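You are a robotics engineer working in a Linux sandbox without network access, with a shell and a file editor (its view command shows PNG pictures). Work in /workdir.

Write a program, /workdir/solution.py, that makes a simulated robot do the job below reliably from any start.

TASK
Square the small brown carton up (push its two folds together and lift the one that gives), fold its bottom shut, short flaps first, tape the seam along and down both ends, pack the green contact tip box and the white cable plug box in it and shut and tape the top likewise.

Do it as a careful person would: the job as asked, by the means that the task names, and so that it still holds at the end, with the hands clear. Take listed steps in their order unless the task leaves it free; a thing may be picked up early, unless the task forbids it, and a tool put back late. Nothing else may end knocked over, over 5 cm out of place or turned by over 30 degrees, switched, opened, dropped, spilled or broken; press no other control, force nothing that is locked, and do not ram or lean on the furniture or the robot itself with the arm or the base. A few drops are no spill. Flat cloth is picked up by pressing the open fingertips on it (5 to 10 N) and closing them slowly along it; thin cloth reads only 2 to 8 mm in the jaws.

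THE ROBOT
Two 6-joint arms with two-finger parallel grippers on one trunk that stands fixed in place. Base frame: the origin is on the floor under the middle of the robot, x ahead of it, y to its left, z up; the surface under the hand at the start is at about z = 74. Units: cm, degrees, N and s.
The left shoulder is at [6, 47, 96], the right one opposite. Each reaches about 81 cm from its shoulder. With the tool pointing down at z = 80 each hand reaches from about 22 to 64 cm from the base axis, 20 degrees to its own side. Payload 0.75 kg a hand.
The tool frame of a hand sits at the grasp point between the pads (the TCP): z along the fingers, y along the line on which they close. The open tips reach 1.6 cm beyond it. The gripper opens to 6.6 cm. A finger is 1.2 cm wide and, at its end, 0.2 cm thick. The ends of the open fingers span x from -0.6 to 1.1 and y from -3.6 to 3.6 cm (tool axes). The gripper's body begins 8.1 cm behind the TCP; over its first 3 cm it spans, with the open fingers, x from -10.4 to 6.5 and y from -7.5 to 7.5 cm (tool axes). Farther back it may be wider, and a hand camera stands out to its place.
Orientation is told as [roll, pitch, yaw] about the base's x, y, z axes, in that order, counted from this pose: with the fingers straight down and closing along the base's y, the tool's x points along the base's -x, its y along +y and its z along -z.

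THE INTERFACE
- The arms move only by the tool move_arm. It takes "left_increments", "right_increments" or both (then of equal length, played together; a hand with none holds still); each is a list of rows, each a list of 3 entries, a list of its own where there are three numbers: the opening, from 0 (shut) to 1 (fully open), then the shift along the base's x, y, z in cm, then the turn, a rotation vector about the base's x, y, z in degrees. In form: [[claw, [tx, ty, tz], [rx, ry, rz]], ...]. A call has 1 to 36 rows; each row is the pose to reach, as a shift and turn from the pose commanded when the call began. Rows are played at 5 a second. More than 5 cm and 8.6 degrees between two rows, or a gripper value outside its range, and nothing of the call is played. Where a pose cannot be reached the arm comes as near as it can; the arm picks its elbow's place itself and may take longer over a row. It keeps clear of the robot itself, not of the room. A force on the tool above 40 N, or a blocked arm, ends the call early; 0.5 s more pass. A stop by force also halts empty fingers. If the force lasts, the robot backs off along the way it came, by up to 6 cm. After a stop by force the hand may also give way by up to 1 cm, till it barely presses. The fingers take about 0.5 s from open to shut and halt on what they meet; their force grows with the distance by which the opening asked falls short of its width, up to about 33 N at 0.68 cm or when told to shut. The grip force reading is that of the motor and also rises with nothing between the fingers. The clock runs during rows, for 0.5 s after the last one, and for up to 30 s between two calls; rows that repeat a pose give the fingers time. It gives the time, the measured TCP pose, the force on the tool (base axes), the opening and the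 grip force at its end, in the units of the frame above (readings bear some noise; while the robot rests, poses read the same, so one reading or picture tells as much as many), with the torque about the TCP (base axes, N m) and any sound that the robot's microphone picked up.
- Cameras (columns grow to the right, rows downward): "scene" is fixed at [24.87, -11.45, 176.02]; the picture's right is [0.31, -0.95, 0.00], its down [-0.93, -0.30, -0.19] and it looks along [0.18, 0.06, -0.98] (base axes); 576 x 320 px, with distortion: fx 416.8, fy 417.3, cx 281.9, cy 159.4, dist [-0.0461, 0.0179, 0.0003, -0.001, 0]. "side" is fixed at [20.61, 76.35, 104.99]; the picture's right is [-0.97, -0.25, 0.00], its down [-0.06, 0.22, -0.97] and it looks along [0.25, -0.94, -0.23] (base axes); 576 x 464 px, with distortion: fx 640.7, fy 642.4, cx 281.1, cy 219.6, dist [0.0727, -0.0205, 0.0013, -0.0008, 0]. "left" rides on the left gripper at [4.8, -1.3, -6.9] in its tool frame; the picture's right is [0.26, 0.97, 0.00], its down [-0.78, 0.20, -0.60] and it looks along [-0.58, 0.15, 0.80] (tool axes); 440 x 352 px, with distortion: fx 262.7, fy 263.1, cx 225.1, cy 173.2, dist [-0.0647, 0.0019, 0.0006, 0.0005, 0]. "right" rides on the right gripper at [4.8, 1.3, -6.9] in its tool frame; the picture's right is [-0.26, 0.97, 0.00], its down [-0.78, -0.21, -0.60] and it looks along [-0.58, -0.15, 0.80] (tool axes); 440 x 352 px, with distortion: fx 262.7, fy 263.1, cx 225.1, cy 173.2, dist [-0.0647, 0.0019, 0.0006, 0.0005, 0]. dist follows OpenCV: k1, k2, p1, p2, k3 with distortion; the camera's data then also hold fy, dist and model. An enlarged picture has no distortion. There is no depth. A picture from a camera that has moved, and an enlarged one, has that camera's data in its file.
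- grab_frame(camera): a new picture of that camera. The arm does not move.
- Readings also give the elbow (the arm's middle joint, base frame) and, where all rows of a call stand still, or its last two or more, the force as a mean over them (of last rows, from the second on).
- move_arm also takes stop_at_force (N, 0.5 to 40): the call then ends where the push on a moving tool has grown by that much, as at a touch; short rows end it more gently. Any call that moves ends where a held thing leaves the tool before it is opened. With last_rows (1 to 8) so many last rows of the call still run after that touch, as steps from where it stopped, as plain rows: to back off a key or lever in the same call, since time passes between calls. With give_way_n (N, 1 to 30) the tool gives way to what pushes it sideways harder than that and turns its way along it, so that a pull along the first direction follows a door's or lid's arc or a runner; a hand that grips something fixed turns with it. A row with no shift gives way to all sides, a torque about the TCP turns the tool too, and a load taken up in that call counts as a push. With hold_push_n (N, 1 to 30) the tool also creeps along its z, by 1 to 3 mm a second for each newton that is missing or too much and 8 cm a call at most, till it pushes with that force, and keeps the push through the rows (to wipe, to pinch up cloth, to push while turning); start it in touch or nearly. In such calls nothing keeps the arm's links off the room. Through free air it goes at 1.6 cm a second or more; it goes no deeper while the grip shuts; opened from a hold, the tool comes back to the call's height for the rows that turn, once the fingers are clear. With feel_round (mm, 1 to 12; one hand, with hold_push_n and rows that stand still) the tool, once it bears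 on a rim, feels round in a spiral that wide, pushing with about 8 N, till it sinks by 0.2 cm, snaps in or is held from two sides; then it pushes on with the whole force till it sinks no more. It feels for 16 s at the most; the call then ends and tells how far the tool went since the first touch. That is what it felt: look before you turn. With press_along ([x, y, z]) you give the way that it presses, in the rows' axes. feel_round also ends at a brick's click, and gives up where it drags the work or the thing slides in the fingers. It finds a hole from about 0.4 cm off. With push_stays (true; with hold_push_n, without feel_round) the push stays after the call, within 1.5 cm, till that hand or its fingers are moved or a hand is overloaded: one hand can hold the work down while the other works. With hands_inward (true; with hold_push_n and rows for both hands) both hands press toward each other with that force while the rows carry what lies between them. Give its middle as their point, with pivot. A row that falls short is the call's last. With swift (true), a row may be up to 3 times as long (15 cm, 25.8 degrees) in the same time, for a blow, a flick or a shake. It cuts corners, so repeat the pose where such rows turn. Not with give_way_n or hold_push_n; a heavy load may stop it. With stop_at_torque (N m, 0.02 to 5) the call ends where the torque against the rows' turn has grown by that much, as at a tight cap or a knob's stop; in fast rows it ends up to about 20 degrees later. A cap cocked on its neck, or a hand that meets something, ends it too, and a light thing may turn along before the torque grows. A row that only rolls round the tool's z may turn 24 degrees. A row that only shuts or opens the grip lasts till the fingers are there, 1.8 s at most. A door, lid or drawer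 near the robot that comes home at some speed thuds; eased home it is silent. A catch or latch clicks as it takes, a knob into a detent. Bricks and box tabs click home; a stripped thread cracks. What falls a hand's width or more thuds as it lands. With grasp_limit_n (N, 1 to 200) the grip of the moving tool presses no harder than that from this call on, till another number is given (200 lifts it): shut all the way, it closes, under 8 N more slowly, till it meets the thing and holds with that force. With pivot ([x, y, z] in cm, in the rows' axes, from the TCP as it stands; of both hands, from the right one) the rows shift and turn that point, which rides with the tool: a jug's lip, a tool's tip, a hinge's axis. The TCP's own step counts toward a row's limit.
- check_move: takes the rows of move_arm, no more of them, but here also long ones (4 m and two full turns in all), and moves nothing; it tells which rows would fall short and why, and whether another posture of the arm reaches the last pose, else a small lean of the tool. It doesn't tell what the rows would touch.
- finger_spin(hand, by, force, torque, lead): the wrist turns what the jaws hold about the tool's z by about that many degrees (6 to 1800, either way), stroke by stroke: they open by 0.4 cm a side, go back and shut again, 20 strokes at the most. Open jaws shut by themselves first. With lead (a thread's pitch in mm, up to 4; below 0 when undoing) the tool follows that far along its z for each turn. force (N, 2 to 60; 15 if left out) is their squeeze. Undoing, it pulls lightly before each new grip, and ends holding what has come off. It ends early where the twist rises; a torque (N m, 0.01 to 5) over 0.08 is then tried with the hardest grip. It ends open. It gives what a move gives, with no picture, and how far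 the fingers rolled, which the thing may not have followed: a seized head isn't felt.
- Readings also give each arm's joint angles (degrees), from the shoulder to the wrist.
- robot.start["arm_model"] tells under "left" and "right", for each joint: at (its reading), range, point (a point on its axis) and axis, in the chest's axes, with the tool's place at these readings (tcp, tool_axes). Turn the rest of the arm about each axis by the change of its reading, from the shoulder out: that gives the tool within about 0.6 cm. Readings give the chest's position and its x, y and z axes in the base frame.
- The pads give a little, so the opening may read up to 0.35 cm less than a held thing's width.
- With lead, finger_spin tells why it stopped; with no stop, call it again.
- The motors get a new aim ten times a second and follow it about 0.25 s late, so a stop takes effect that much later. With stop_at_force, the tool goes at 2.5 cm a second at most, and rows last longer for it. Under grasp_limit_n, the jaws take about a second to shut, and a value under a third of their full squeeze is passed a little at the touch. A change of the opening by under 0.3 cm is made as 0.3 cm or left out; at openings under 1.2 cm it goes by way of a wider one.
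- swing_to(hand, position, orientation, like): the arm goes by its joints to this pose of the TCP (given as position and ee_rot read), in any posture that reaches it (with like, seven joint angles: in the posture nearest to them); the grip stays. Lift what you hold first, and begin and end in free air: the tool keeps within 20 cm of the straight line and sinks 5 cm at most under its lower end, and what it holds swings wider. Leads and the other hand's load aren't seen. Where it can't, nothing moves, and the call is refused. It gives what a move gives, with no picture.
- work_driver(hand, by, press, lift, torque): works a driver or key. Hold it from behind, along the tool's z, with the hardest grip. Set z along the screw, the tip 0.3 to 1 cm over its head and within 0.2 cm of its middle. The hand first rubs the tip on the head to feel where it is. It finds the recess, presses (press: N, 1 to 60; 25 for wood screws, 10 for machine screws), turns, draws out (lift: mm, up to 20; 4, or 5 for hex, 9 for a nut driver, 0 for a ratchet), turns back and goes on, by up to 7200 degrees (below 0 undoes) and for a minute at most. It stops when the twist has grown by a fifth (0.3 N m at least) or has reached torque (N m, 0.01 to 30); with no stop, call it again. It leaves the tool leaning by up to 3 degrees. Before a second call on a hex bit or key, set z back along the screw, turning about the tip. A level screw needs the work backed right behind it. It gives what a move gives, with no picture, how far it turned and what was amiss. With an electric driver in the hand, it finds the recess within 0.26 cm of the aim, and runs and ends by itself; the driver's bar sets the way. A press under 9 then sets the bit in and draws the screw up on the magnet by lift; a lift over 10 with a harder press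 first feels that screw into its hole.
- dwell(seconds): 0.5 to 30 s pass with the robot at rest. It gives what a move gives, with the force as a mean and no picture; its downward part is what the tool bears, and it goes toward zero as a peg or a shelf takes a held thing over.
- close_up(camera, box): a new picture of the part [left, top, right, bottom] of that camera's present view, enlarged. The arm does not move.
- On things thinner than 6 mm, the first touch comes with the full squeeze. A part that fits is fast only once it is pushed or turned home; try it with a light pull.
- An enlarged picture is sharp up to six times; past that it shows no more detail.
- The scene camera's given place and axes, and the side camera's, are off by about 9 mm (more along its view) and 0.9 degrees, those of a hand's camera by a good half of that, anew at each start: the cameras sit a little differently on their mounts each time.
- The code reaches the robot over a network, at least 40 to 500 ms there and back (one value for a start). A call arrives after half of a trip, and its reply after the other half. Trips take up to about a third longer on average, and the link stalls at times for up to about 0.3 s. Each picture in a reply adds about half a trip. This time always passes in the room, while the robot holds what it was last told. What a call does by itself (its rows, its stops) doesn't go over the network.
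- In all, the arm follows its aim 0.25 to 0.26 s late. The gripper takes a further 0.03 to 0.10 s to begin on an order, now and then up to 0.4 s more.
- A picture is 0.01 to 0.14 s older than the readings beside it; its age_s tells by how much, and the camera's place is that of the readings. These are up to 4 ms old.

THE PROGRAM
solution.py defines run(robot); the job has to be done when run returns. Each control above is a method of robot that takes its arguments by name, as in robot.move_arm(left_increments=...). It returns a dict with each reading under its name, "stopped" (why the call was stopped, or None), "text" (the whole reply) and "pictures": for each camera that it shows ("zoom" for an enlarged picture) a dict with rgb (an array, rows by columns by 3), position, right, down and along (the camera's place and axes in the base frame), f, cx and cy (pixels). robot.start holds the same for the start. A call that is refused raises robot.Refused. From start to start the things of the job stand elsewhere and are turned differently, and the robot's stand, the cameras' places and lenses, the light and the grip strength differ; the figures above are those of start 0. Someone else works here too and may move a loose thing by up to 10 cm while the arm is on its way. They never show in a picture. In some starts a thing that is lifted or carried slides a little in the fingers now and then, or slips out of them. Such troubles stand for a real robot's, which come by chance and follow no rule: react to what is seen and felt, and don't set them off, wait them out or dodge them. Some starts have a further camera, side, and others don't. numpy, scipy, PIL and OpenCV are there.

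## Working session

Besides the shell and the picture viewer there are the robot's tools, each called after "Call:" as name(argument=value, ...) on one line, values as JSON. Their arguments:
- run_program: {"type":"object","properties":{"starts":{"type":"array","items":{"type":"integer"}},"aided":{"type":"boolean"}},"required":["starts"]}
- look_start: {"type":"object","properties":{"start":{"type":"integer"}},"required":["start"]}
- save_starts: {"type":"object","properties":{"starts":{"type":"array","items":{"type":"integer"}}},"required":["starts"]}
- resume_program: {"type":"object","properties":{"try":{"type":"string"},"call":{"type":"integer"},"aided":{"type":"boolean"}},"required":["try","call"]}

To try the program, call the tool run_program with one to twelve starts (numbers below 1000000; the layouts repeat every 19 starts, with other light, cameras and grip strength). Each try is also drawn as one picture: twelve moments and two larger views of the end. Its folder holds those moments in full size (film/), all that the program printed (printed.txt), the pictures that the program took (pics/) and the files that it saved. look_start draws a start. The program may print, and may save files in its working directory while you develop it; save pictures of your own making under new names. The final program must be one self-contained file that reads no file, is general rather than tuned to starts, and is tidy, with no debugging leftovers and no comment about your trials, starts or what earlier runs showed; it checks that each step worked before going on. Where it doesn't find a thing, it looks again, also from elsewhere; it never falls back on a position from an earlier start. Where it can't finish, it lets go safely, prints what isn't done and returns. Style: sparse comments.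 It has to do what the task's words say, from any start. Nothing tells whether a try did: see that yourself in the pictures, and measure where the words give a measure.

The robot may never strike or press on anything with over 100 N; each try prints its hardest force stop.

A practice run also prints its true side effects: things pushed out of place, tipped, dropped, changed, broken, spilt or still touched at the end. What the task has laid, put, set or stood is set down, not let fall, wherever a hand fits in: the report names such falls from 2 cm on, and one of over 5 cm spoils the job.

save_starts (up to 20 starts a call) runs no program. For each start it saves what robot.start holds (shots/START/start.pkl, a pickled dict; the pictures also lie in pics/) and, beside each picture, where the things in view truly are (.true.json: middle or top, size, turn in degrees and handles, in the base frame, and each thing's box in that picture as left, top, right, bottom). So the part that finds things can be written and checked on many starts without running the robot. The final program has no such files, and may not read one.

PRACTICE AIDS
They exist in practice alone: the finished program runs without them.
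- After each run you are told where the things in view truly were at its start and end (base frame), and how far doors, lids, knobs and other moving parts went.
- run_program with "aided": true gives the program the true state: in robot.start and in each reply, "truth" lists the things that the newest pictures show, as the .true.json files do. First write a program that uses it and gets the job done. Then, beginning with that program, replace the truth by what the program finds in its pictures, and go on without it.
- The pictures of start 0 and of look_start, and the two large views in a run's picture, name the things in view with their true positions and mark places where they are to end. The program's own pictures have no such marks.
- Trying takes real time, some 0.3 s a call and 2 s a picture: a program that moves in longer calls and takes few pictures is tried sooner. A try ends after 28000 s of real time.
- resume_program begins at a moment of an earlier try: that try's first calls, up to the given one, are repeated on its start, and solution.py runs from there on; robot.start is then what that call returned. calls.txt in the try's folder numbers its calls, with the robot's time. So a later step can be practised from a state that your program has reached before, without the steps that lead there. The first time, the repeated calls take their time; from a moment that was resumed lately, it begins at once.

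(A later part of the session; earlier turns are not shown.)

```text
truly, at the start (base frame, cm): small brown carton middle [39.8, -21.4, 74.2], turned -73.0 degrees; green contact tip box middle [36.1, 9.2, 75.7], turned 115.0 degrees; small brown carton inside top [35.6, -22.7, 82.8], turned -73.0 degrees; white cable plug box middle [51.3, 10.4, 76.2], turned -111.0 degrees; small brown carton back bottom flap middle [35.7, -40.4, 75.2], turned to 0.0 degrees (shut 90.0, open 0.0); small brown carton front bottom flap middle [30.8, -24.1, 74.2], turned to 0.0 degrees (shut 90.0, open 0.0); small brown carton left bottom flap middle [30.2, -20.6, 74.9], turned to 0.0 degrees (shut 90.0, open 0.0); small brown carton back wall middle [44.7, -37.7, 75.2], turned to 178.0 degrees (shut 90.0, open 0.0); small brown carton left wall middle [38.8, -18.0, 74.9], turned to 2.0 degrees (shut 90.0, open 0.0); small brown carton right bottom flap middle [37.1, -43.6, 74.5], turned to -0.0 degrees (shut 90.0, open 0.0); small brown carton right wall middle [45.7, -41.1, 74.5], turned to 2.0 degrees (shut 90.0, open 0.0); small brown carton back top flap middle [53.7, -35.0, 75.2], turned to 0.0 degrees (shut 90.0, open 0.0); small brown carton front top flap middle [48.8, -18.7, 74.2], turned to 0.0 degrees (shut 90.0, open 0.0); small brown carton left top flap middle [47.4, -15.5, 74.9], turned to 0.0 degrees (shut 90.0, open 0.0); small brown carton right top flap middle [54.3, -38.5, 74.5], turned to -0.0 degrees (shut 90.0, open 0.0); folded orange t-shirt middle [51.0, 36.6, 76.9], turned -89.0 degrees
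truly, at the end (base frame, cm): small brown carton middle [45.2, -10.2, 87.6], turned 132.0 degrees; green contact tip box middle [33.5, 16.8, 75.7], turned 115.0 degrees; small brown carton inside top [38.7, -16.0, 92.1], turned 132.0 degrees; white cable plug box middle [54.7, 12.4, 76.2], turned -90.0 degrees; small brown carton back bottom flap middle [35.3, -18.7, 92.8], turned to 88.9 degrees (shut 90.0, open 0.0); small brown carton right bottom flap middle [33.3, -10.1, 92.3], turned to 89.7 degrees (shut 90.0, open 0.0); small brown carton back wall middle [32.1, -21.6, 87.6], turned to 91.1 degrees (shut 90.0, open 0.0); small brown carton left bottom flap middle [43.9, -21.7, 92.3], turned to 89.7 degrees (shut 90.0, open 0.0); small brown carton front bottom flap middle [42.0, -13.1, 92.7], turned to 89.8 degrees (shut 90.0, open 0.0); small brown carton right wall middle [30.5, -6.9, 87.6], turned to 88.9 degrees (shut 90.0, open 0.0); small brown carton left wall middle [46.8, -25.0, 87.6], turned to 88.9 degrees (shut 90.0, open 0.0); small brown carton back top flap middle [32.1, -21.6, 78.3], turned to 0.5 degrees (shut 90.0, open 0.0); small brown carton right top flap middle [30.5, -6.9, 78.7], turned to -0.0 degrees (shut 90.0, open 0.0); small brown carton left top flap middle [46.8, -25.0, 78.7], turned to 0.0 degrees (shut 90.0, open 0.0); small brown carton front top flap middle [45.1, -10.3, 78.3], turned to 0.9 degrees (shut 90.0, open 0.0)
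truly, parts that move: small brown carton back bottom flap turns from 90 (shut) to 0 (open) degrees: 0 at the start, -3.1 to 90.3 on the way, 88.9 at the end; small brown carton front bottom flap turns from 90 (shut) to 0 (open) degrees: 0 at the start, -0.1 to 90.3 on the way, 89.8 at the end; small brown carton left bottom flap turns from 90 (shut) to 0 (open) degrees: 0 at the start, 0 to 119.3 on the way, 89.7 at the end; small brown carton back wall turns from 90 (shut) to 0 (open) degrees: 178 at the start, 45 to 178 on the way, 91.1 at the end; small brown carton left wall turns from 90 (shut) to 0 (open) degrees: 2 at the start, 2 to 135 on the way, 88.9 at the end; small brown carton right bottom flap turns from 90 (shut) to 0 (open) degrees: -0 at the start, -0 to 115.9 on the way, 89.7 at the end; small brown carton right wall turns from 90 (shut) to 0 (open) degrees: 2 at the start, 2 to 135 on the way, 88.9 at the end; small brown carton back top flap turns from 90 (shut) to 0 (open) degrees: 0 at the start, -1.1 to 3.5 on the way, 0.5 at the end
Trying again: the tape gun does not sit well in the hand.
Trying again: a thing slipped out of the fingers.
Trying again: cannot find the tape gun.
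Trying again: cannot find the tape gun.
Trying again: the right hand cannot reach its work.
Trying again: cannot find the tape gun.
Trying again: cannot find the tape gun.
Trying again: the tape gun is not back in its place.
Trying again: cannot find the tape gun.
Trying again: cannot find the tape gun.
Trying again: the right hand cannot reach its work.
Trying again: cannot find the tape gun.
Trying again: cannot find the tape gun.
Trying again: the right hand cannot reach its work.
Trying again: the tape gun is not back in its place.
Trying again: cannot find the tape gun.
Trying again: the right hand cannot reach its work.
Trying again: cannot find the tape gun.
Trying again: cannot find the tape gun.
Trying again: cannot find the tape gun.
Trying again: cannot find the tape gun.
Trying again: the tape gun is not back in its place.
Trying again: cannot find the tape gun.
Trying again: cannot find the tape gun.
Trying again: cannot find the tape gun.
Trying again: cannot find the tape gun.
Trying again: the right hand cannot reach its work.
Trying again: cannot find the tape gun.
Trying again: the tape gun is not back in its place.
Trying again: cannot find the tape gun.
Trying again: cannot find the tape gun.
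Trying again: cannot find the tape gun.
Trying again: cannot find the tape gun.
Trying again: the right hand cannot reach its work.
Trying again: cannot find the tape gun.
Trying again: the tape gun is not back in its place.
Trying again: cannot find the tape gun.
Trying again: cannot find the tape gun.
Trying again: cannot find the tape gun.
Trying again: cannot find the tape gun.
Trying again: cannot find the tape gun.
Trying again: cannot find the tape gun.

start 14: the program ran to its end; ended at 1240 s after 799 calls; force stops 0; side effects: none; picture: runs/097_start14/film.png
truly, at the start (base frame, cm): small brown carton middle [49.6, -18.6, 74.2], turned -81.0 degrees; green contact tip box middle [44.0, 16.5, 75.7], turned -127.0 degrees; small brown carton inside top [45.2, -19.3, 82.8], turned -81.0 degrees; white cable plug box middle [58.8, 11.3, 76.2], turned 82.0 degrees; small brown carton back bottom flap middle [43.0, -36.8, 75.2], turned to 0.0 degrees (shut 90.0, open 0.0); small brown carton right bottom flap middle [44.0, -40.2, 74.5], turned to -0.0 degrees (shut 90.0, open 0.0); small brown carton back wall middle [52.3, -35.3, 75.2], turned to 178.0 degrees (shut 90.0, open 0.0); small brown carton front bottom flap middle [40.3, -20.1, 74.2], turned to 0.0 degrees (shut 90.0, open 0.0); small brown carton left bottom flap middle [40.1, -16.5, 74.9], turned to 0.0 degrees (shut 90.0, open 0.0); small brown carton left wall middle [49.0, -15.1, 74.9], turned to 2.0 degrees (shut 90.0, open 0.0); small brown carton back top flap middle [61.5, -33.8, 75.2], turned to 0.0 degrees (shut 90.0, open 0.0); small brown carton front top flap middle [58.8, -17.1, 74.2], turned to 0.0 degrees (shut 90.0, open 0.0); small brown carton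 left top flap middle [57.9, -13.7, 74.9], turned to 0.0 degrees (shut 90.0, open 0.0); folded orange t-shirt middle [56.0, 41.6, 76.9], turned -89.0 degrees; folded orange t-shirt middle [56.6, 40.8, 74.9], turned -91.0 degrees; red tape gun middle [51.3, -61.6, 76.9], turned 18.0 degrees
truly, at the end (base frame, cm): small brown carton middle [36.4, -20.6, 79.2], turned 131.0 degrees; green contact tip box middle [46.2, -12.6, 76.5], turned -48.0 degrees; small brown carton inside top [42.9, -14.8, 74.8], turned 131.0 degrees; white cable plug box middle [40.3, -17.6, 77.0], turned 131.0 degrees
truly, parts that move: small brown carton back bottom flap turns from 90 (shut) to 0 (open) degrees: 0 at the start, -3.3 to 90.3 on the way, 90 at the end; small brown carton right bottom flap turns from 90 (shut) to 0 (open) degrees: -0 at the start, -0.2 to 112.8 on the way, 89.7 at the end; small brown carton back wall turns from 90 (shut) to 0 (open) degrees: 178 at the start, 45 to 178 on the way, 91.1 at the end; small brown carton front bottom flap turns from 90 (shut) to 0 (open) degrees: 0 at the start, -0.5 to 90.3 on the way, 90 at the end; small brown carton left bottom flap turns from 90 (shut) to 0 (open) degrees: 0 at the start, 0 to 118.9 on the way, 89.7 at the end; small brown carton left wall turns from 90 (shut) to 0 (open) degrees: 2 at the start, 2 to 135 on the way, 88.9 at the end; small brown carton back top flap turns from 90 (shut) to 0 (open) degrees: 0 at the start, -1.6 to 90.3 on the way, 90.3 at the end; small brown carton front top flap turns from 90 (shut) to 0 (open) degrees: 0 at the start, -1.4 to 90.3 on the way, 90.1 at the end
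Trying again: no tape is heard to come off the roll.

start 15: the program ran to its end; ended at 1307 s after 776 calls; force stops 1, the hardest at 40 N; side effects: none; picture: runs/097_start15/film.png
truly, at the start (base frame, cm): green contact tip box middle [41.9, 11.4, 75.7], turned -32.0 degrees; small brown carton inside top [41.5, -26.0, 82.8], turned -90.0 degrees; white cable plug box middle [56.7, 5.6, 76.2], turned -138.0 degrees; small brown carton back wall middle [46.0, -43.0, 75.2], turned to 178.0 degrees (shut 90.0, open 0.0); small brown carton left wall middle [46.0, -22.5, 74.9], turned to 2.0 degrees (shut 90.0, open 0.0); small brown carton back bottom flap middle [36.6, -43.0, 75.2], turned to 0.0 degrees (shut 90.0, open 0.0); small brown carton back top flap middle [55.4, -43.0, 75.2], turned to 0.0 degrees (shut 90.0, open 0.0); small brown carton front bottom flap middle [36.6, -26.0, 74.2], turned to 0.0 degrees (shut 90.0, open 0.0); small brown carton right wall middle [46.0, -46.5, 74.5], turned to 2.0 degrees (shut 90.0, open 0.0); small brown carton front top flap middle [55.4, -26.0, 74.2], turned to 0.0 degrees (shut 90.0, open 0.0); small brown carton left bottom flap middle [37.0, -22.5, 74.9], turned to 0.0 degrees (shut 90.0, open 0.0); small brown carton left top flap middle [55.0, -22.5, 74.9], turned to 0.0 degrees (shut 90.0, open 0.0); small brown carton right bottom flap middle [37.0, -46.5, 74.5], turned to -0.0 degrees (shut 90.0, open 0.0); small brown carton right top flap middle [55.0, -46.5, 74.5], turned to -0.0 degrees (shut 90.0, open 0.0); folded orange t-shirt middle [51.0, 36.6, 76.9], turned -89.0 degrees; carton leaflet middle [76.0, -31.0, 87.3], turned -90.0 degrees
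truly, at the end (base frame, cm): small brown carton middle [31.5, -4.4, 79.2], turned 101.0 degrees; green contact tip box middle [44.2, -1.8, 76.5], turned -80.0 degrees; small brown carton inside top [40.0, -2.8, 74.8], turned 101.0 degrees; white cable plug box middle [36.6, -3.9, 77.0], turned -81.0 degrees; small brown carton right top flap middle [37.7, 9.3, 88.2], turned to -0.0 degrees (shut 90.0, open 0.0); small brown carton right wall middle [37.7, 9.3, 79.2], turned to 89.2 degrees (shut 90.0, open 0.0); small brown carton front top flap middle [31.4, -4.4, 88.6], turned to -1.2 degrees (shut 90.0, open 0.0); small brown carton back top flap middle [48.6, -0.9, 88.6], turned to -0.7 degrees (shut 90.0, open 0.0); small brown carton right bottom flap middle [38.6, 5.1, 74.5], turned to 89.8 degrees (shut 90.0, open 0.0); small brown carton back wall middle [48.5, -0.9, 79.2], turned to 90.8 degrees (shut 90.0, open 0.0); folded orange t-shirt middle [51.3, 40.1, 76.9], turned -80.0 degrees; small brown carton front bottom flap middle [35.8, -3.6, 74.2], turned to 90.1 degrees (shut 90.0, open 0.0); folded orange t-shirt middle [51.7, 40.3, 74.9], turned -83.0 degrees; small brown carton back bottom flap middle [44.3, -1.7, 74.2], turned to 90.0 degrees (shut 90.0, open 0.0); small brown carton left top flap middle [42.3, -14.6, 88.2], turned to 0.0 degrees (shut 90.0, open 0.0); red tape gun middle [50.5, -64.5, 76.9], turned -1.0 degrees
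truly, parts that move: small brown carton back wall turns from 90 (shut) to 0 (open) degrees: 178 at the start, 45 to 178 on the way, 90.8 at the end; small brown carton left wall turns from 90 (shut) to 0 (open) degrees: 2 at the start, 2 to 135 on the way, 89.2 at the end; small brown carton back bottom flap turns from 90 (shut) to 0 (open) degrees: 0 at the start, -2.7 to 90.3 on the way, 90 at the end; small brown carton back top flap turns from 90 (shut) to 0 (open) degrees: 0 at the start, -1.3 to 3.3 on the way, -0.7 at the end; small brown carton front bottom flap turns from 90 (shut) to 0 (open) degrees: 0 at the start, -0.8 to 90.3 on the way, 90.1 at the end; small brown carton right wall turns from 90 (shut) to 0 (open) degrees: 2 at the start, 2 to 135 on the way, 89.2 at the end; small brown carton front top flap turns from 90 (shut) to 0 (open) degrees: 0 at the start, -2.2 to 2.4 on the way, -1.2 at the end; small brown carton left bottom flap turns from 90 (shut) to 0 (open) degrees: 0 at the start, 0 to 119.9 on the way, 89.8 at the end
Trying again: the arm was stopped: stopped in row 3 (left hand): the force on the tool passed its limit at 40 N (the readings are from after the stop); the commanded pose is now the measured one.
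Trying again: a box is not to be seen in the carton.
Trying again: cannot find the white cable plug box.
Trying again: cannot find the white cable plug box.
Trying again: cannot find the white cable plug box.
Trying again: cannot find the white cable plug box.

start 16: the program ran to its end; ended at 839 s after 447 calls; force stops 0; side effects: sp carton back bottom is still touched; sp carton front bottom is still touched; picture: runs/097_start16/film.png
truly, at the start (base frame, cm): green contact tip box middle [30.8, 4.5, 75.7], turned -165.0 degrees; small brown carton inside top [29.3, -23.0, 82.8], turned -85.0 degrees; white cable plug box middle [47.7, 4.1, 76.2], turned -125.0 degrees; folded orange t-shirt middle [46.0, 36.6, 76.9], turned -89.0 degrees; folded orange t-shirt middle [46.6, 35.8, 74.9], turned -91.0 degrees; small brown carton back bottom flap middle [25.8, -40.3, 75.2], turned to 0.0 degrees (shut 90.0, open 0.0); small brown carton back wall middle [35.2, -39.5, 75.2], turned to 178.0 degrees (shut 90.0, open 0.0); small brown carton right bottom flap middle [26.5, -43.8, 74.5], turned to -0.0 degrees (shut 90.0, open 0.0); small brown carton right wall middle [35.4, -43.1, 74.5], turned to 2.0 degrees (shut 90.0, open 0.0); small brown carton front bottom flap middle [24.4, -23.4, 74.2], turned to 0.0 degrees (shut 90.0, open 0.0); small brown carton left bottom flap middle [24.5, -19.8, 74.9], turned to 0.0 degrees (shut 90.0, open 0.0); small brown carton back top flap middle [44.5, -38.8, 75.2], turned to 0.0 degrees (shut 90.0, open 0.0); small brown carton left wall middle [33.5, -19.1, 74.9], turned to 2.0 degrees (shut 90.0, open 0.0); small brown carton right top flap middle [44.4, -42.3, 74.5], turned to -0.0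 degrees (shut 90.0, open 0.0); small brown carton front top flap middle [43.1, -21.8, 74.2], turned to 0.0 degrees (shut 90.0, open 0.0); small brown carton left top flap middle [42.4, -18.4, 74.9], turned to 0.0 degrees (shut 90.0, open 0.0)
truly, at the end (base frame, cm): small brown carton middle [44.4, -9.4, 87.6], turned 134.0 degrees; green contact tip box middle [29.0, 15.6, 75.7], turned 165.0 degrees; small brown carton inside top [38.2, -15.4, 92.1], turned 134.0 degrees; white cable plug box middle [54.2, 14.7, 76.2], turned -89.0 degrees; small brown carton right bottom flap middle [32.5, -9.7, 92.3], turned to 90.0 degrees (shut 90.0, open 0.0); small brown carton front bottom flap middle [41.3, -12.4, 92.7], turned to 90.3 degrees (shut 90.0, open 0.0); small brown carton back bottom flap middle [34.8, -18.2, 92.7], turned to 90.3 degrees (shut 90.0, open 0.0); small brown carton right wall middle [29.6, -6.5, 87.6], turned to 88.8 degrees (shut 90.0, open 0.0); small brown carton left bottom flap middle [43.5, -20.9, 92.3], turned to 90.0 degrees (shut 90.0, open 0.0); small brown carton back wall middle [31.7, -21.2, 87.6], turned to 91.2 degrees (shut 90.0, open 0.0); small brown carton left wall middle [46.5, -24.1, 87.6], turned to 88.8 degrees (shut 90.0, open 0.0); small brown carton right top flap middle [29.6, -6.5, 78.6], turned to -0.0 degrees (shut 90.0, open 0.0); small brown carton front top flap middle [44.5, -9.3, 78.3], turned to -1.9 degrees (shut 90.0, open 0.0); small brown carton back top flap middle [31.8, -21.1, 78.3], turned to 3.0 degrees (shut 90.0, open 0.0); small brown carton left top flap middle [46.5, -24.1, 78.6], turned to 0.0 degrees (shut 90.0, open 0.0); red tape gun middle [41.1, -66.6, 76.9], turned -6.0 degrees
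truly, parts that move: small brown carton back bottom flap turns from 90 (shut) to 0 (open) degrees: 0 at the start, -2.6 to 90.3 on the way, 90.3 at the end; small brown carton back wall turns from 90 (shut) to 0 (open) degrees: 178 at the start, 45 to 178 on the way, 91.2 at the end; small brown carton right bottom flap turns from 90 (shut) to 0 (open) degrees: -0 at the start, -0 to 115.9 on the way, 90 at the end; small brown carton right wall turns from 90 (shut) to 0 (open) degrees: 2 at the start, 2 to 135 on the way, 88.8 at the end; small brown carton front bottom flap turns from 90 (shut) to 0 (open) degrees: 0 at the start, -1.6 to 90.3 on the way, 90.3 at the end; small brown carton left bottom flap turns from 90 (shut) to 0 (open) degrees: 0 at the start, 0 to 119.5 on the way, 90 at the end; small brown carton back top flap turns from 90 (shut) to 0 (open) degrees: 0 at the start, -0.9 to 3 on the way, 3 at the end; small brown carton left wall turns from 90 (shut) to 0 (open) degrees: 2 at the start, 2 to 135 on the way, 88.8 at the end
Trying again: the right hand cannot reach its work.
Trying again: the right hand cannot reach its work.
Trying again: the right hand cannot reach its work.
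Trying again: the right hand cannot reach its work.
Trying again: the right hand cannot reach its work.
Trying again: the right hand cannot reach its work.
Trying again: the seam is not taped all along.
Trying again: the right hand cannot reach its work.
Trying again: the right hand cannot reach its work.
Trying again: the right hand cannot reach its work.
Trying again: the right hand cannot reach its work.
Trying again: the right hand cannot reach its work.
Trying again: the right hand cannot reach its work.
Trying again: the seam is not taped all along.
Trying again: the robot refused a move (1.0015151515151517 is not a number from 0 to 1).
Trying again: the robot refused a move (1.0015151515151517 is not a number from 0 to 1).
Trying again: the robot refused a move (1.0015151515151517 is not a number from 0 to 1).

start 17: the program ran to its end; ended at 1487 s after 846 calls; force stops 0; side effects: none; picture: runs/097_start17/film.png
truly, at the start (base frame, cm): small brown carton middle [50.1, -22.5, 74.2], turned -84.0 degrees; green contact tip box middle [42.6, 16.6, 75.7], turned -147.0 degrees; small brown carton inside top [45.7, -23.0, 82.8], turned -84.0 degrees; white cable plug box middle [57.3, 8.2, 76.2], turned 55.0 degrees; small brown carton left bottom flap middle [40.8, -20.0, 74.9], turned to 0.0 degrees (shut 90.0, open 0.0); small brown carton front bottom flap middle [40.8, -23.5, 74.2], turned to 0.0 degrees (shut 90.0, open 0.0); small brown carton left wall middle [49.8, -19.0, 74.9], turned to 2.0 degrees (shut 90.0, open 0.0); small brown carton back bottom flap middle [42.6, -40.4, 75.2], turned to 0.0 degrees (shut 90.0, open 0.0); small brown carton back wall middle [51.9, -39.4, 75.2], turned to 178.0 degrees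 (shut 90.0, open 0.0); small brown carton left top flap middle [58.7, -18.1, 74.9], turned to 0.0 degrees (shut 90.0, open 0.0); small brown carton right bottom flap middle [43.3, -43.8, 74.5], turned to -0.0 degrees (shut 90.0, open 0.0); small brown carton front top flap middle [59.5, -21.5, 74.2], turned to 0.0 degrees (shut 90.0, open 0.0); small brown carton right wall middle [52.3, -42.9, 74.5], turned to 2.0 degrees (shut 90.0, open 0.0); small brown carton back top flap middle [61.2, -38.4, 75.2], turned to 0.0 degrees (shut 90.0, open 0.0); red tape gun middle [52.0, -57.3, 76.9], turned -10.0 degrees
truly, at the end (base frame, cm): small brown carton middle [36.6, -20.2, 79.2], turned 132.0 degrees; green contact tip box middle [45.6, -11.7, 76.5], turned 137.0 degrees; small brown carton inside top [43.0, -14.3, 74.8], turned 132.0 degrees; white cable plug box middle [40.6, -16.8, 77.0], turned 132.0 degrees
truly, parts that move: small brown carton left bottom flap turns from 90 (shut) to 0 (open) degrees: 0 at the start, 0 to 117.9 on the way, 89.7 at the end; small brown carton front bottom flap turns from 90 (shut) to 0 (open) degrees: 0 at the start, -1.6 to 90.3 on the way, 90 at the end; small brown carton left wall turns from 90 (shut) to 0 (open) degrees: 2 at the start, 2 to 135 on the way, 88.8 at the end; small brown carton back bottom flap turns from 90 (shut) to 0 (open) degrees: 0 at the start, -2.8 to 90.3 on the way, 90 at the end; small brown carton back wall turns from 90 (shut) to 0 (open) degrees: 178 at the start, 45 to 178 on the way, 91.2 at the end; small brown carton left top flap turns from 90 (shut) to 0 (open) degrees: 0 at the start, 0 to 118 on the way, 90 at the end; small brown carton right bottom flap turns from 90 (shut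) to 0 (open) degrees: -0 at the start, -0 to 117.7 on the way, 89.7 at the end; small brown carton front top flap turns from 90 (shut) to 0 (open) degrees: 0 at the start, -2.7 to 90.3 on the way, 90.2 at the end

start 18: the program ran to its end; ended at 1508 s after 860 calls; force stops 0; side effects: none; picture: runs/097_start18/film.png
truly, at the start (base frame, cm): small brown carton middle [45.6, -22.7, 74.2], turned -98.0 degrees; green contact tip box middle [39.2, 6.0, 75.7], turned 23.0 degrees; small brown carton inside top [41.1, -22.0, 82.8], turned -98.0 degrees; white cable plug box middle [55.3, 14.1, 76.2], turned -105.0 degrees; small brown carton front bottom flap middle [36.3, -21.4, 74.2], turned to 0.0 degrees (shut 90.0, open 0.0); small brown carton left bottom flap middle [37.1, -17.9, 74.9], turned to 0.0 degrees (shut 90.0, open 0.0); small brown carton back bottom flap middle [33.9, -38.2, 75.2], turned to 0.0 degrees (shut 90.0, open 0.0); small brown carton left wall middle [46.0, -19.2, 74.9], turned to 2.0 degrees (shut 90.0, open 0.0); small brown carton back wall middle [43.2, -39.5, 75.2], turned to 178.0 degrees (shut 90.0, open 0.0); small brown carton right bottom flap middle [33.8, -41.7, 74.5], turned to -0.0 degrees (shut 90.0, open 0.0); small brown carton front top flap middle [54.9, -24.0, 74.2], turned to 0.0 degrees (shut 90.0, open 0.0); small brown carton left top flap middle [55.0, -20.4, 74.9], turned to 0.0 degrees (shut 90.0, open 0.0); small brown carton back top flap middle [52.5, -40.8, 75.2], turned to 0.0 degrees (shut 90.0, open 0.0); folded orange t-shirt middle [51.0, 41.6, 76.9], turned -89.0 degrees; folded orange t-shirt middle [51.6, 40.8, 74.9], turned -91.0 degrees
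truly, at the end (base frame, cm): small brown carton middle [45.0, -10.4, 87.6], turned 132.0 degrees; green contact tip box middle [33.2, 16.2, 75.7], turned -121.0 degrees; small brown carton inside top [38.5, -16.2, 92.1], turned 132.0 degrees; white cable plug box middle [55.3, 14.1, 76.2], turned -105.0 degrees; small brown carton back bottom flap middle [35.1, -18.9, 92.7], turned to 90.2 degrees (shut 90.0, open 0.0); small brown carton right bottom flap middle [33.2, -10.2, 92.3], turned to 90.0 degrees (shut 90.0, open 0.0); small brown carton back wall middle [31.9, -21.8, 87.6], turned to 90.7 degrees (shut 90.0, open 0.0); small brown carton left bottom flap middle [43.7, -22.0, 92.3], turned to 90.0 degrees (shut 90.0, open 0.0); small brown carton front bottom flap middle [41.8, -13.3, 92.7], turned to 90.3 degrees (shut 90.0, open 0.0); small brown carton right wall middle [30.4, -7.0, 87.6], turned to 89.3 degrees (shut 90.0, open 0.0); small brown carton left wall middle [46.5, -25.2, 87.6], turned to 89.3 degrees (shut 90.0, open 0.0); small brown carton back top flap middle [31.9, -21.7, 78.3], turned to 1.2 degrees (shut 90.0, open 0.0); small brown carton right top flap middle [30.4, -7.0, 78.7], turned to -0.0 degrees (shut 90.0, open 0.0); small brown carton left top flap middle [46.5, -25.2, 78.7], turned to 0.0 degrees (shut 90.0, open 0.0); small brown carton front top flap middle [45.0, -10.4, 78.3], turned to -0.1 degrees (shut 90.0, open 0.0); red tape gun middle [27.0, -47.7, 76.7], turned 102.0 degrees
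truly, parts that move: small brown carton front bottom flap turns from 90 (shut) to 0 (open) degrees: 0 at the start, 0 to 90.3 on the way, 90.3 at the end; small brown carton left bottom flap turns from 90 (shut) to 0 (open) degrees: 0 at the start, 0 to 119 on the way, 90 at the end; small brown carton back bottom flap turns from 90 (shut) to 0 (open) degrees: 0 at the start, -2.5 to 90.3 on the way, 90.2 at the end; small brown carton left wall turns from 90 (shut) to 0 (open) degrees: 2 at the start, 2 to 135 on the way, 89.3 at the end; small brown carton back wall turns from 90 (shut) to 0 (open) degrees: 178 at the start, 45 to 178 on the way, 90.7 at the end; small brown carton right bottom flap turns from 90 (shut) to 0 (open) degrees: -0 at the start, -0 to 115.4 on the way, 90 at the end; small brown carton front top flap turns from 90 (shut) to 0 (open) degrees: 0 at the start, -1.3 to 2.4 on the way, -0.1 at the end; small brown carton left top flap turns from 90 (shut) to 0 (open) degrees: 0 at the start, 0 to 0 on the way, 0 at the end
Trying again: a thing slipped out of the fingers.
Trying again: cannot find the tape gun.
Trying again: cannot find the tape gun.
Trying again: cannot find the tape gun.
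Trying again: cannot find the tape gun.
Trying again: cannot find the tape gun.
Trying again: the tape gun is not back in its place.
Trying again: cannot find the tape gun.
Trying again: cannot find the tape gun.
Trying again: cannot find the tape gun.
Trying again: cannot find the tape gun.
Trying again: cannot find the tape gun.
Trying again: cannot find the tape gun.
Trying again: the tape gun is not back in its place.
Trying again: cannot find the tape gun.
Trying again: cannot find the tape gun.
Trying again: cannot find the tape gun.
Trying again: cannot find the tape gun.
Trying again: cannot find the tape gun.
Trying again: cannot find the tape gun.
Trying again: the tape gun is not back in its place.
Trying again: cannot find the tape gun.
Trying again: cannot find the tape gun.
Trying again: cannot find the tape gun.
Trying again: cannot find the tape gun.
Trying again: cannot find the tape gun.
Trying again: cannot find the tape gun.
Trying again: the tape gun is not back in its place.
Trying again: cannot find the tape gun.
Trying again: cannot find the tape gun.
Trying again: cannot find the tape gun.
Trying again: cannot find the tape gun.
Trying again: cannot find the tape gun.
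Trying again: cannot find the tape gun.
Trying again: the tape gun is not back in its place.
Trying again: cannot find the tape gun.
Trying again: cannot find the tape gun.
Trying again: cannot find the tape gun.
Trying again: cannot find the tape gun.
Trying again: cannot find the tape gun.
Trying again: cannot find the tape gun.

start 3: the program ran to its end; ended at 329 s after 151 calls; force stops 0; side effects: sp tips is still touched; picture: runs/097_start3/film.png
truly, at the start (base frame, cm): green contact tip box middle [48.6, 15.7, 75.7], turned 107.0 degrees; small brown carton inside top [49.5, -16.7, 82.8], turned -91.0 degrees; white cable plug box middle [63.1, 6.2, 76.2], turned -92.0 degrees; small brown carton back bottom flap middle [44.2, -33.6, 75.2], turned to 0.0 degrees (shut 90.0, open 0.0); small brown carton front bottom flap middle [44.5, -16.6, 74.2], turned to 0.0 degrees (shut 90.0, open 0.0); small brown carton left bottom flap middle [45.0, -13.1, 74.9], turned to 0.0 degrees (shut 90.0, open 0.0); small brown carton right bottom flap middle [44.5, -37.2, 74.5], turned to -0.0 degrees (shut 90.0, open 0.0); small brown carton back wall middle [53.6, -33.8, 75.2], turned to 178.0 degrees (shut 90.0, open 0.0); small brown carton left wall middle [54.0, -13.3, 74.9], turned to 2.0 degrees (shut 90.0, open 0.0); small brown carton right wall middle [53.5, -37.4, 74.5], turned to 2.0 degrees (shut 90.0, open 0.0); folded orange t-shirt middle [61.0, 41.6, 76.9], turned -89.0 degrees; small brown carton back top flap middle [63.0, -34.0, 75.2], turned to 0.0 degrees (shut 90.0, open 0.0); small brown carton front top flap middle [63.3, -17.0, 74.2], turned to 0.0 degrees (shut 90.0, open 0.0); small brown carton left top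 flap middle [63.0, -13.5, 74.9], turned to 0.0 degrees (shut 90.0, open 0.0); folded orange t-shirt middle [61.6, 40.8, 74.9], turned -91.0 degrees; small brown carton right top flap middle [62.5, -37.5, 74.5], turned to -0.0 degrees (shut 90.0, open 0.0)
truly, at the end (base frame, cm): small brown carton middle [53.9, -16.8, 74.2], turned -91.0 degrees; green contact tip box middle [55.7, 24.6, 83.7], turned 55.0 degrees; small brown carton inside top [49.5, -16.7, 82.8], turned -91.0 degrees; white cable plug box middle [52.4, 12.2, 76.2], turned -90.0 degrees; folded orange t-shirt middle [61.1, 44.5, 76.9], turned -95.0 degrees; folded orange t-shirt middle [61.5, 43.1, 74.9], turned -98.0 degrees; orange t-shirt middle [90.7, 15.7, 78.4], its own corners (two of the hem, then the upper outer ends) [[81.3, 14.9, 74.3], [91.7, 17.6, 74.2], [82.6, 2.9, 75.2], [83.8, 21.7, 74.1]], the middle of its top edge [101.7, 12.6, 74.4], 12% lying open; small brown carton left wall middle [54.0, -13.3, 74.9], turned to 2.0 degrees (shut 90.0, open 0.0); small brown carton left top flap middle [63.0, -13.5, 74.9], turned to 0.0 degrees (shut 90.0, open 0.0); small brown carton left bottom flap middle [45.0, -13.1, 74.9], turned to 0.0 degrees (shut 90.0, open 0.0); small brown carton front top flap middle [63.3, -17.0, 74.2], turned to 0.0 degrees (shut 90.0, open 0.0); small brown carton front bottom flap middle [44.5, -16.6, 74.2], turned to 0.0 degrees (shut 90.0, open 0.0); small brown carton right bottom flap middle [44.5, -37.2, 74.5], turned to -0.0 degrees (shut 90.0, open 0.0)
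truly, parts that move: small brown carton back bottom flap turns from 90 (shut) to 0 (open) degrees: 0 at the start, 0 to 0 on the way, 0 at the end; small brown carton front bottom flap turns from 90 (shut) to 0 (open) degrees: 0 at the start, 0 to 0 on the way, 0 at the end; small brown carton left bottom flap turns from 90 (shut) to 0 (open) degrees: 0 at the start, 0 to 0 on the way, 0 at the end; small brown carton right bottom flap turns from 90 (shut) to 0 (open) degrees: -0 at the start, -0 to -0 on the way, -0 at the end; small brown carton back wall turns from 90 (shut) to 0 (open) degrees: 178 at the start, 178 to 178 on the way, 178 at the end; small brown carton left wall turns from 90 (shut) to 0 (open) degrees: 2 at the start, 2 to 2 on the way, 2 at the end; small brown carton right wall turns from 90 (shut) to 0 (open) degrees: 2 at the start, 2 to 2 on the way, 2 at the end; small brown carton back top flap turns from 90 (shut) to 0 (open) degrees: 0 at the start, 0 to 0 on the way, 0 at the end
Trying again: the left hand cannot reach its work.
Trying again: the left hand cannot reach its work.
Trying again: the left hand cannot reach its work.
Trying again: the left hand cannot reach its work.
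Trying again: the left hand cannot reach its work.

start 9: the program ran to its end; ended at 1260 s after 677 calls; force stops 0; side effects: none; picture: runs/097_start9/film.png
truly, at the start (base frame, cm): green contact tip box middle [40.5, 10.5, 75.7], turned 66.0 degrees; small brown carton inside top [43.4, -14.3, 82.8], turned -79.0 degrees; white cable plug box middle [58.4, 18.2, 76.2], turned 133.0 degrees; small brown carton back bottom flap middle [41.9, -31.9, 75.2], turned to 0.0 degrees (shut 90.0, open 0.0); small brown carton back wall middle [51.1, -30.0, 75.2], turned to 178.0 degrees (shut 90.0, open 0.0); small brown carton right bottom flap middle [43.0, -35.3, 74.5], turned to -0.0 degrees (shut 90.0, open 0.0); small brown carton right wall middle [51.8, -33.5, 74.5], turned to 2.0 degrees (shut 90.0, open 0.0); small brown carton front bottom flap middle [38.6, -15.2, 74.2], turned to 0.0 degrees (shut 90.0, open 0.0); small brown carton back top flap middle [60.3, -28.2, 75.2], turned to 0.0 degrees (shut 90.0, open 0.0); small brown carton left bottom flap middle [38.2, -11.7, 74.9], turned to 0.0 degrees (shut 90.0, open 0.0); small brown carton left wall middle [47.1, -9.9, 74.9], turned to 2.0 degrees (shut 90.0, open 0.0); small brown carton right top flap middle [60.7, -31.7, 74.5], turned to -0.0 degrees (shut 90.0, open 0.0); small brown carton front top flap middle [57.0, -11.5, 74.2], turned to 0.0 degrees (shut 90.0, open 0.0); small brown carton left top flap middle [55.9, -8.1, 74.9], turned to 0.0 degrees (shut 90.0, open 0.0); folded orange t-shirt middle [56.0, 46.6, 76.9], turned -89.0 degrees; folded orange t-shirt middle [56.6, 45.8, 74.9], turned -91.0 degrees
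truly, at the end (base frame, cm): small brown carton middle [36.4, -20.7, 79.2], turned 132.0 degrees; green contact tip box middle [45.4, -11.6, 76.5], turned 132.0 degrees; small brown carton inside top [42.8, -14.9, 74.8], turned 132.0 degrees; white cable plug box middle [40.5, -17.6, 77.0], turned 132.0 degrees
truly, parts that move: small brown carton back bottom flap turns from 90 (shut) to 0 (open) degrees: 0 at the start, -2.8 to 90.3 on the way, 90 at the end; small brown carton back wall turns from 90 (shut) to 0 (open) degrees: 178 at the start, 45 to 178 on the way, 91.3 at the end; small brown carton right bottom flap turns from 90 (shut) to 0 (open) degrees: -0 at the start, -0.7 to 117.3 on the way, 89.7 at the end; small brown carton right wall turns from 90 (shut) to 0 (open) degrees: 2 at the start, 2 to 135 on the way, 88.7 at the end; small brown carton front bottom flap turns from 90 (shut) to 0 (open) degrees: 0 at the start, -0.6 to 90.3 on the way, 90 at the end; small brown carton back top flap turns from 90 (shut) to 0 (open) degrees: 0 at the start, -1.7 to 90.3 on the way, 90.3 at the end; small brown carton left bottom flap turns from 90 (shut) to 0 (open) degrees: 0 at the start, 0 to 118 on the way, 89.7 at the end; small brown carton left wall turns from 90 (shut) to 0 (open) degrees: 2 at the start, 2 to 135 on the way, 88.7 at the end

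start 5: the program ran to its end; ended at 1229 s after 772 calls; force stops 0; side effects: none; picture: runs/097_start5/film.png
truly, at the start (base frame, cm): green contact tip box middle [41.3, 15.6, 75.7], turned 108.0 degrees; small brown carton inside top [46.5, -16.0, 82.8], turned -90.0 degrees; white cable plug box middle [55.7, 9.4, 76.2], turned -78.0 degrees; small brown carton left bottom flap middle [42.0, -12.5, 74.9], turned to 0.0 degrees (shut 90.0, open 0.0); small brown carton front bottom flap middle [41.6, -16.0, 74.2], turned to 0.0 degrees (shut 90.0, open 0.0); small brown carton back bottom flap middle [41.6, -33.0, 75.2], turned to 0.0 degrees (shut 90.0, open 0.0); small brown carton left wall middle [51.0, -12.5, 74.9], turned to 2.0 degrees (shut 90.0, open 0.0); small brown carton right bottom flap middle [42.0, -36.5, 74.5], turned to -0.0 degrees (shut 90.0, open 0.0); small brown carton back wall middle [51.0, -33.0, 75.2], turned to 178.0 degrees (shut 90.0, open 0.0); small brown carton left top flap middle [60.0, -12.5, 74.9], turned to 0.0 degrees (shut 90.0, open 0.0); small brown carton right wall middle [51.0, -36.5, 74.5], turned to 2.0 degrees (shut 90.0, open 0.0); small brown carton front top flap middle [60.4, -16.0, 74.2], turned to 0.0 degrees (shut 90.0, open 0.0)
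truly, at the end (base frame, cm): small brown carton middle [35.9, -20.7, 79.2], turned 131.0 degrees; green contact tip box middle [45.0, -12.6, 76.5], turned 133.0 degrees; small brown carton inside top [42.4, -15.0, 74.8], turned 131.0 degrees; white cable plug box middle [39.5, -17.4, 77.0], turned -50.0 degrees
truly, parts that move: small brown carton left bottom flap turns from 90 (shut) to 0 (open) degrees: 0 at the start, 0 to 116.8 on the way, 89.7 at the end; small brown carton front bottom flap turns from 90 (shut) to 0 (open) degrees: 0 at the start, 0 to 90.3 on the way, 90 at the end; small brown carton back bottom flap turns from 90 (shut) to 0 (open) degrees: 0 at the start, -2.7 to 90.3 on the way, 90 at the end; small brown carton left wall turns from 90 (shut) to 0 (open) degrees: 2 at the start, 2 to 135 on the way, 89 at the end; small brown carton right bottom flap turns from 90 (shut) to 0 (open) degrees: -0 at the start, -0.6 to 114.9 on the way, 89.7 at the end; small brown carton back wall turns from 90 (shut) to 0 (open) degrees: 178 at the start, 45 to 178 on the way, 91 at the end; small brown carton left top flap turns from 90 (shut) to 0 (open) degrees: 0 at the start, 0 to 119.2 on the way, 90 at the end; small brown carton right wall turns from 90 (shut) to 0 (open) degrees: 2 at the start, 2 to 135 on the way, 89 at the end
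Trying again: a thing slipped out of the fingers.
```

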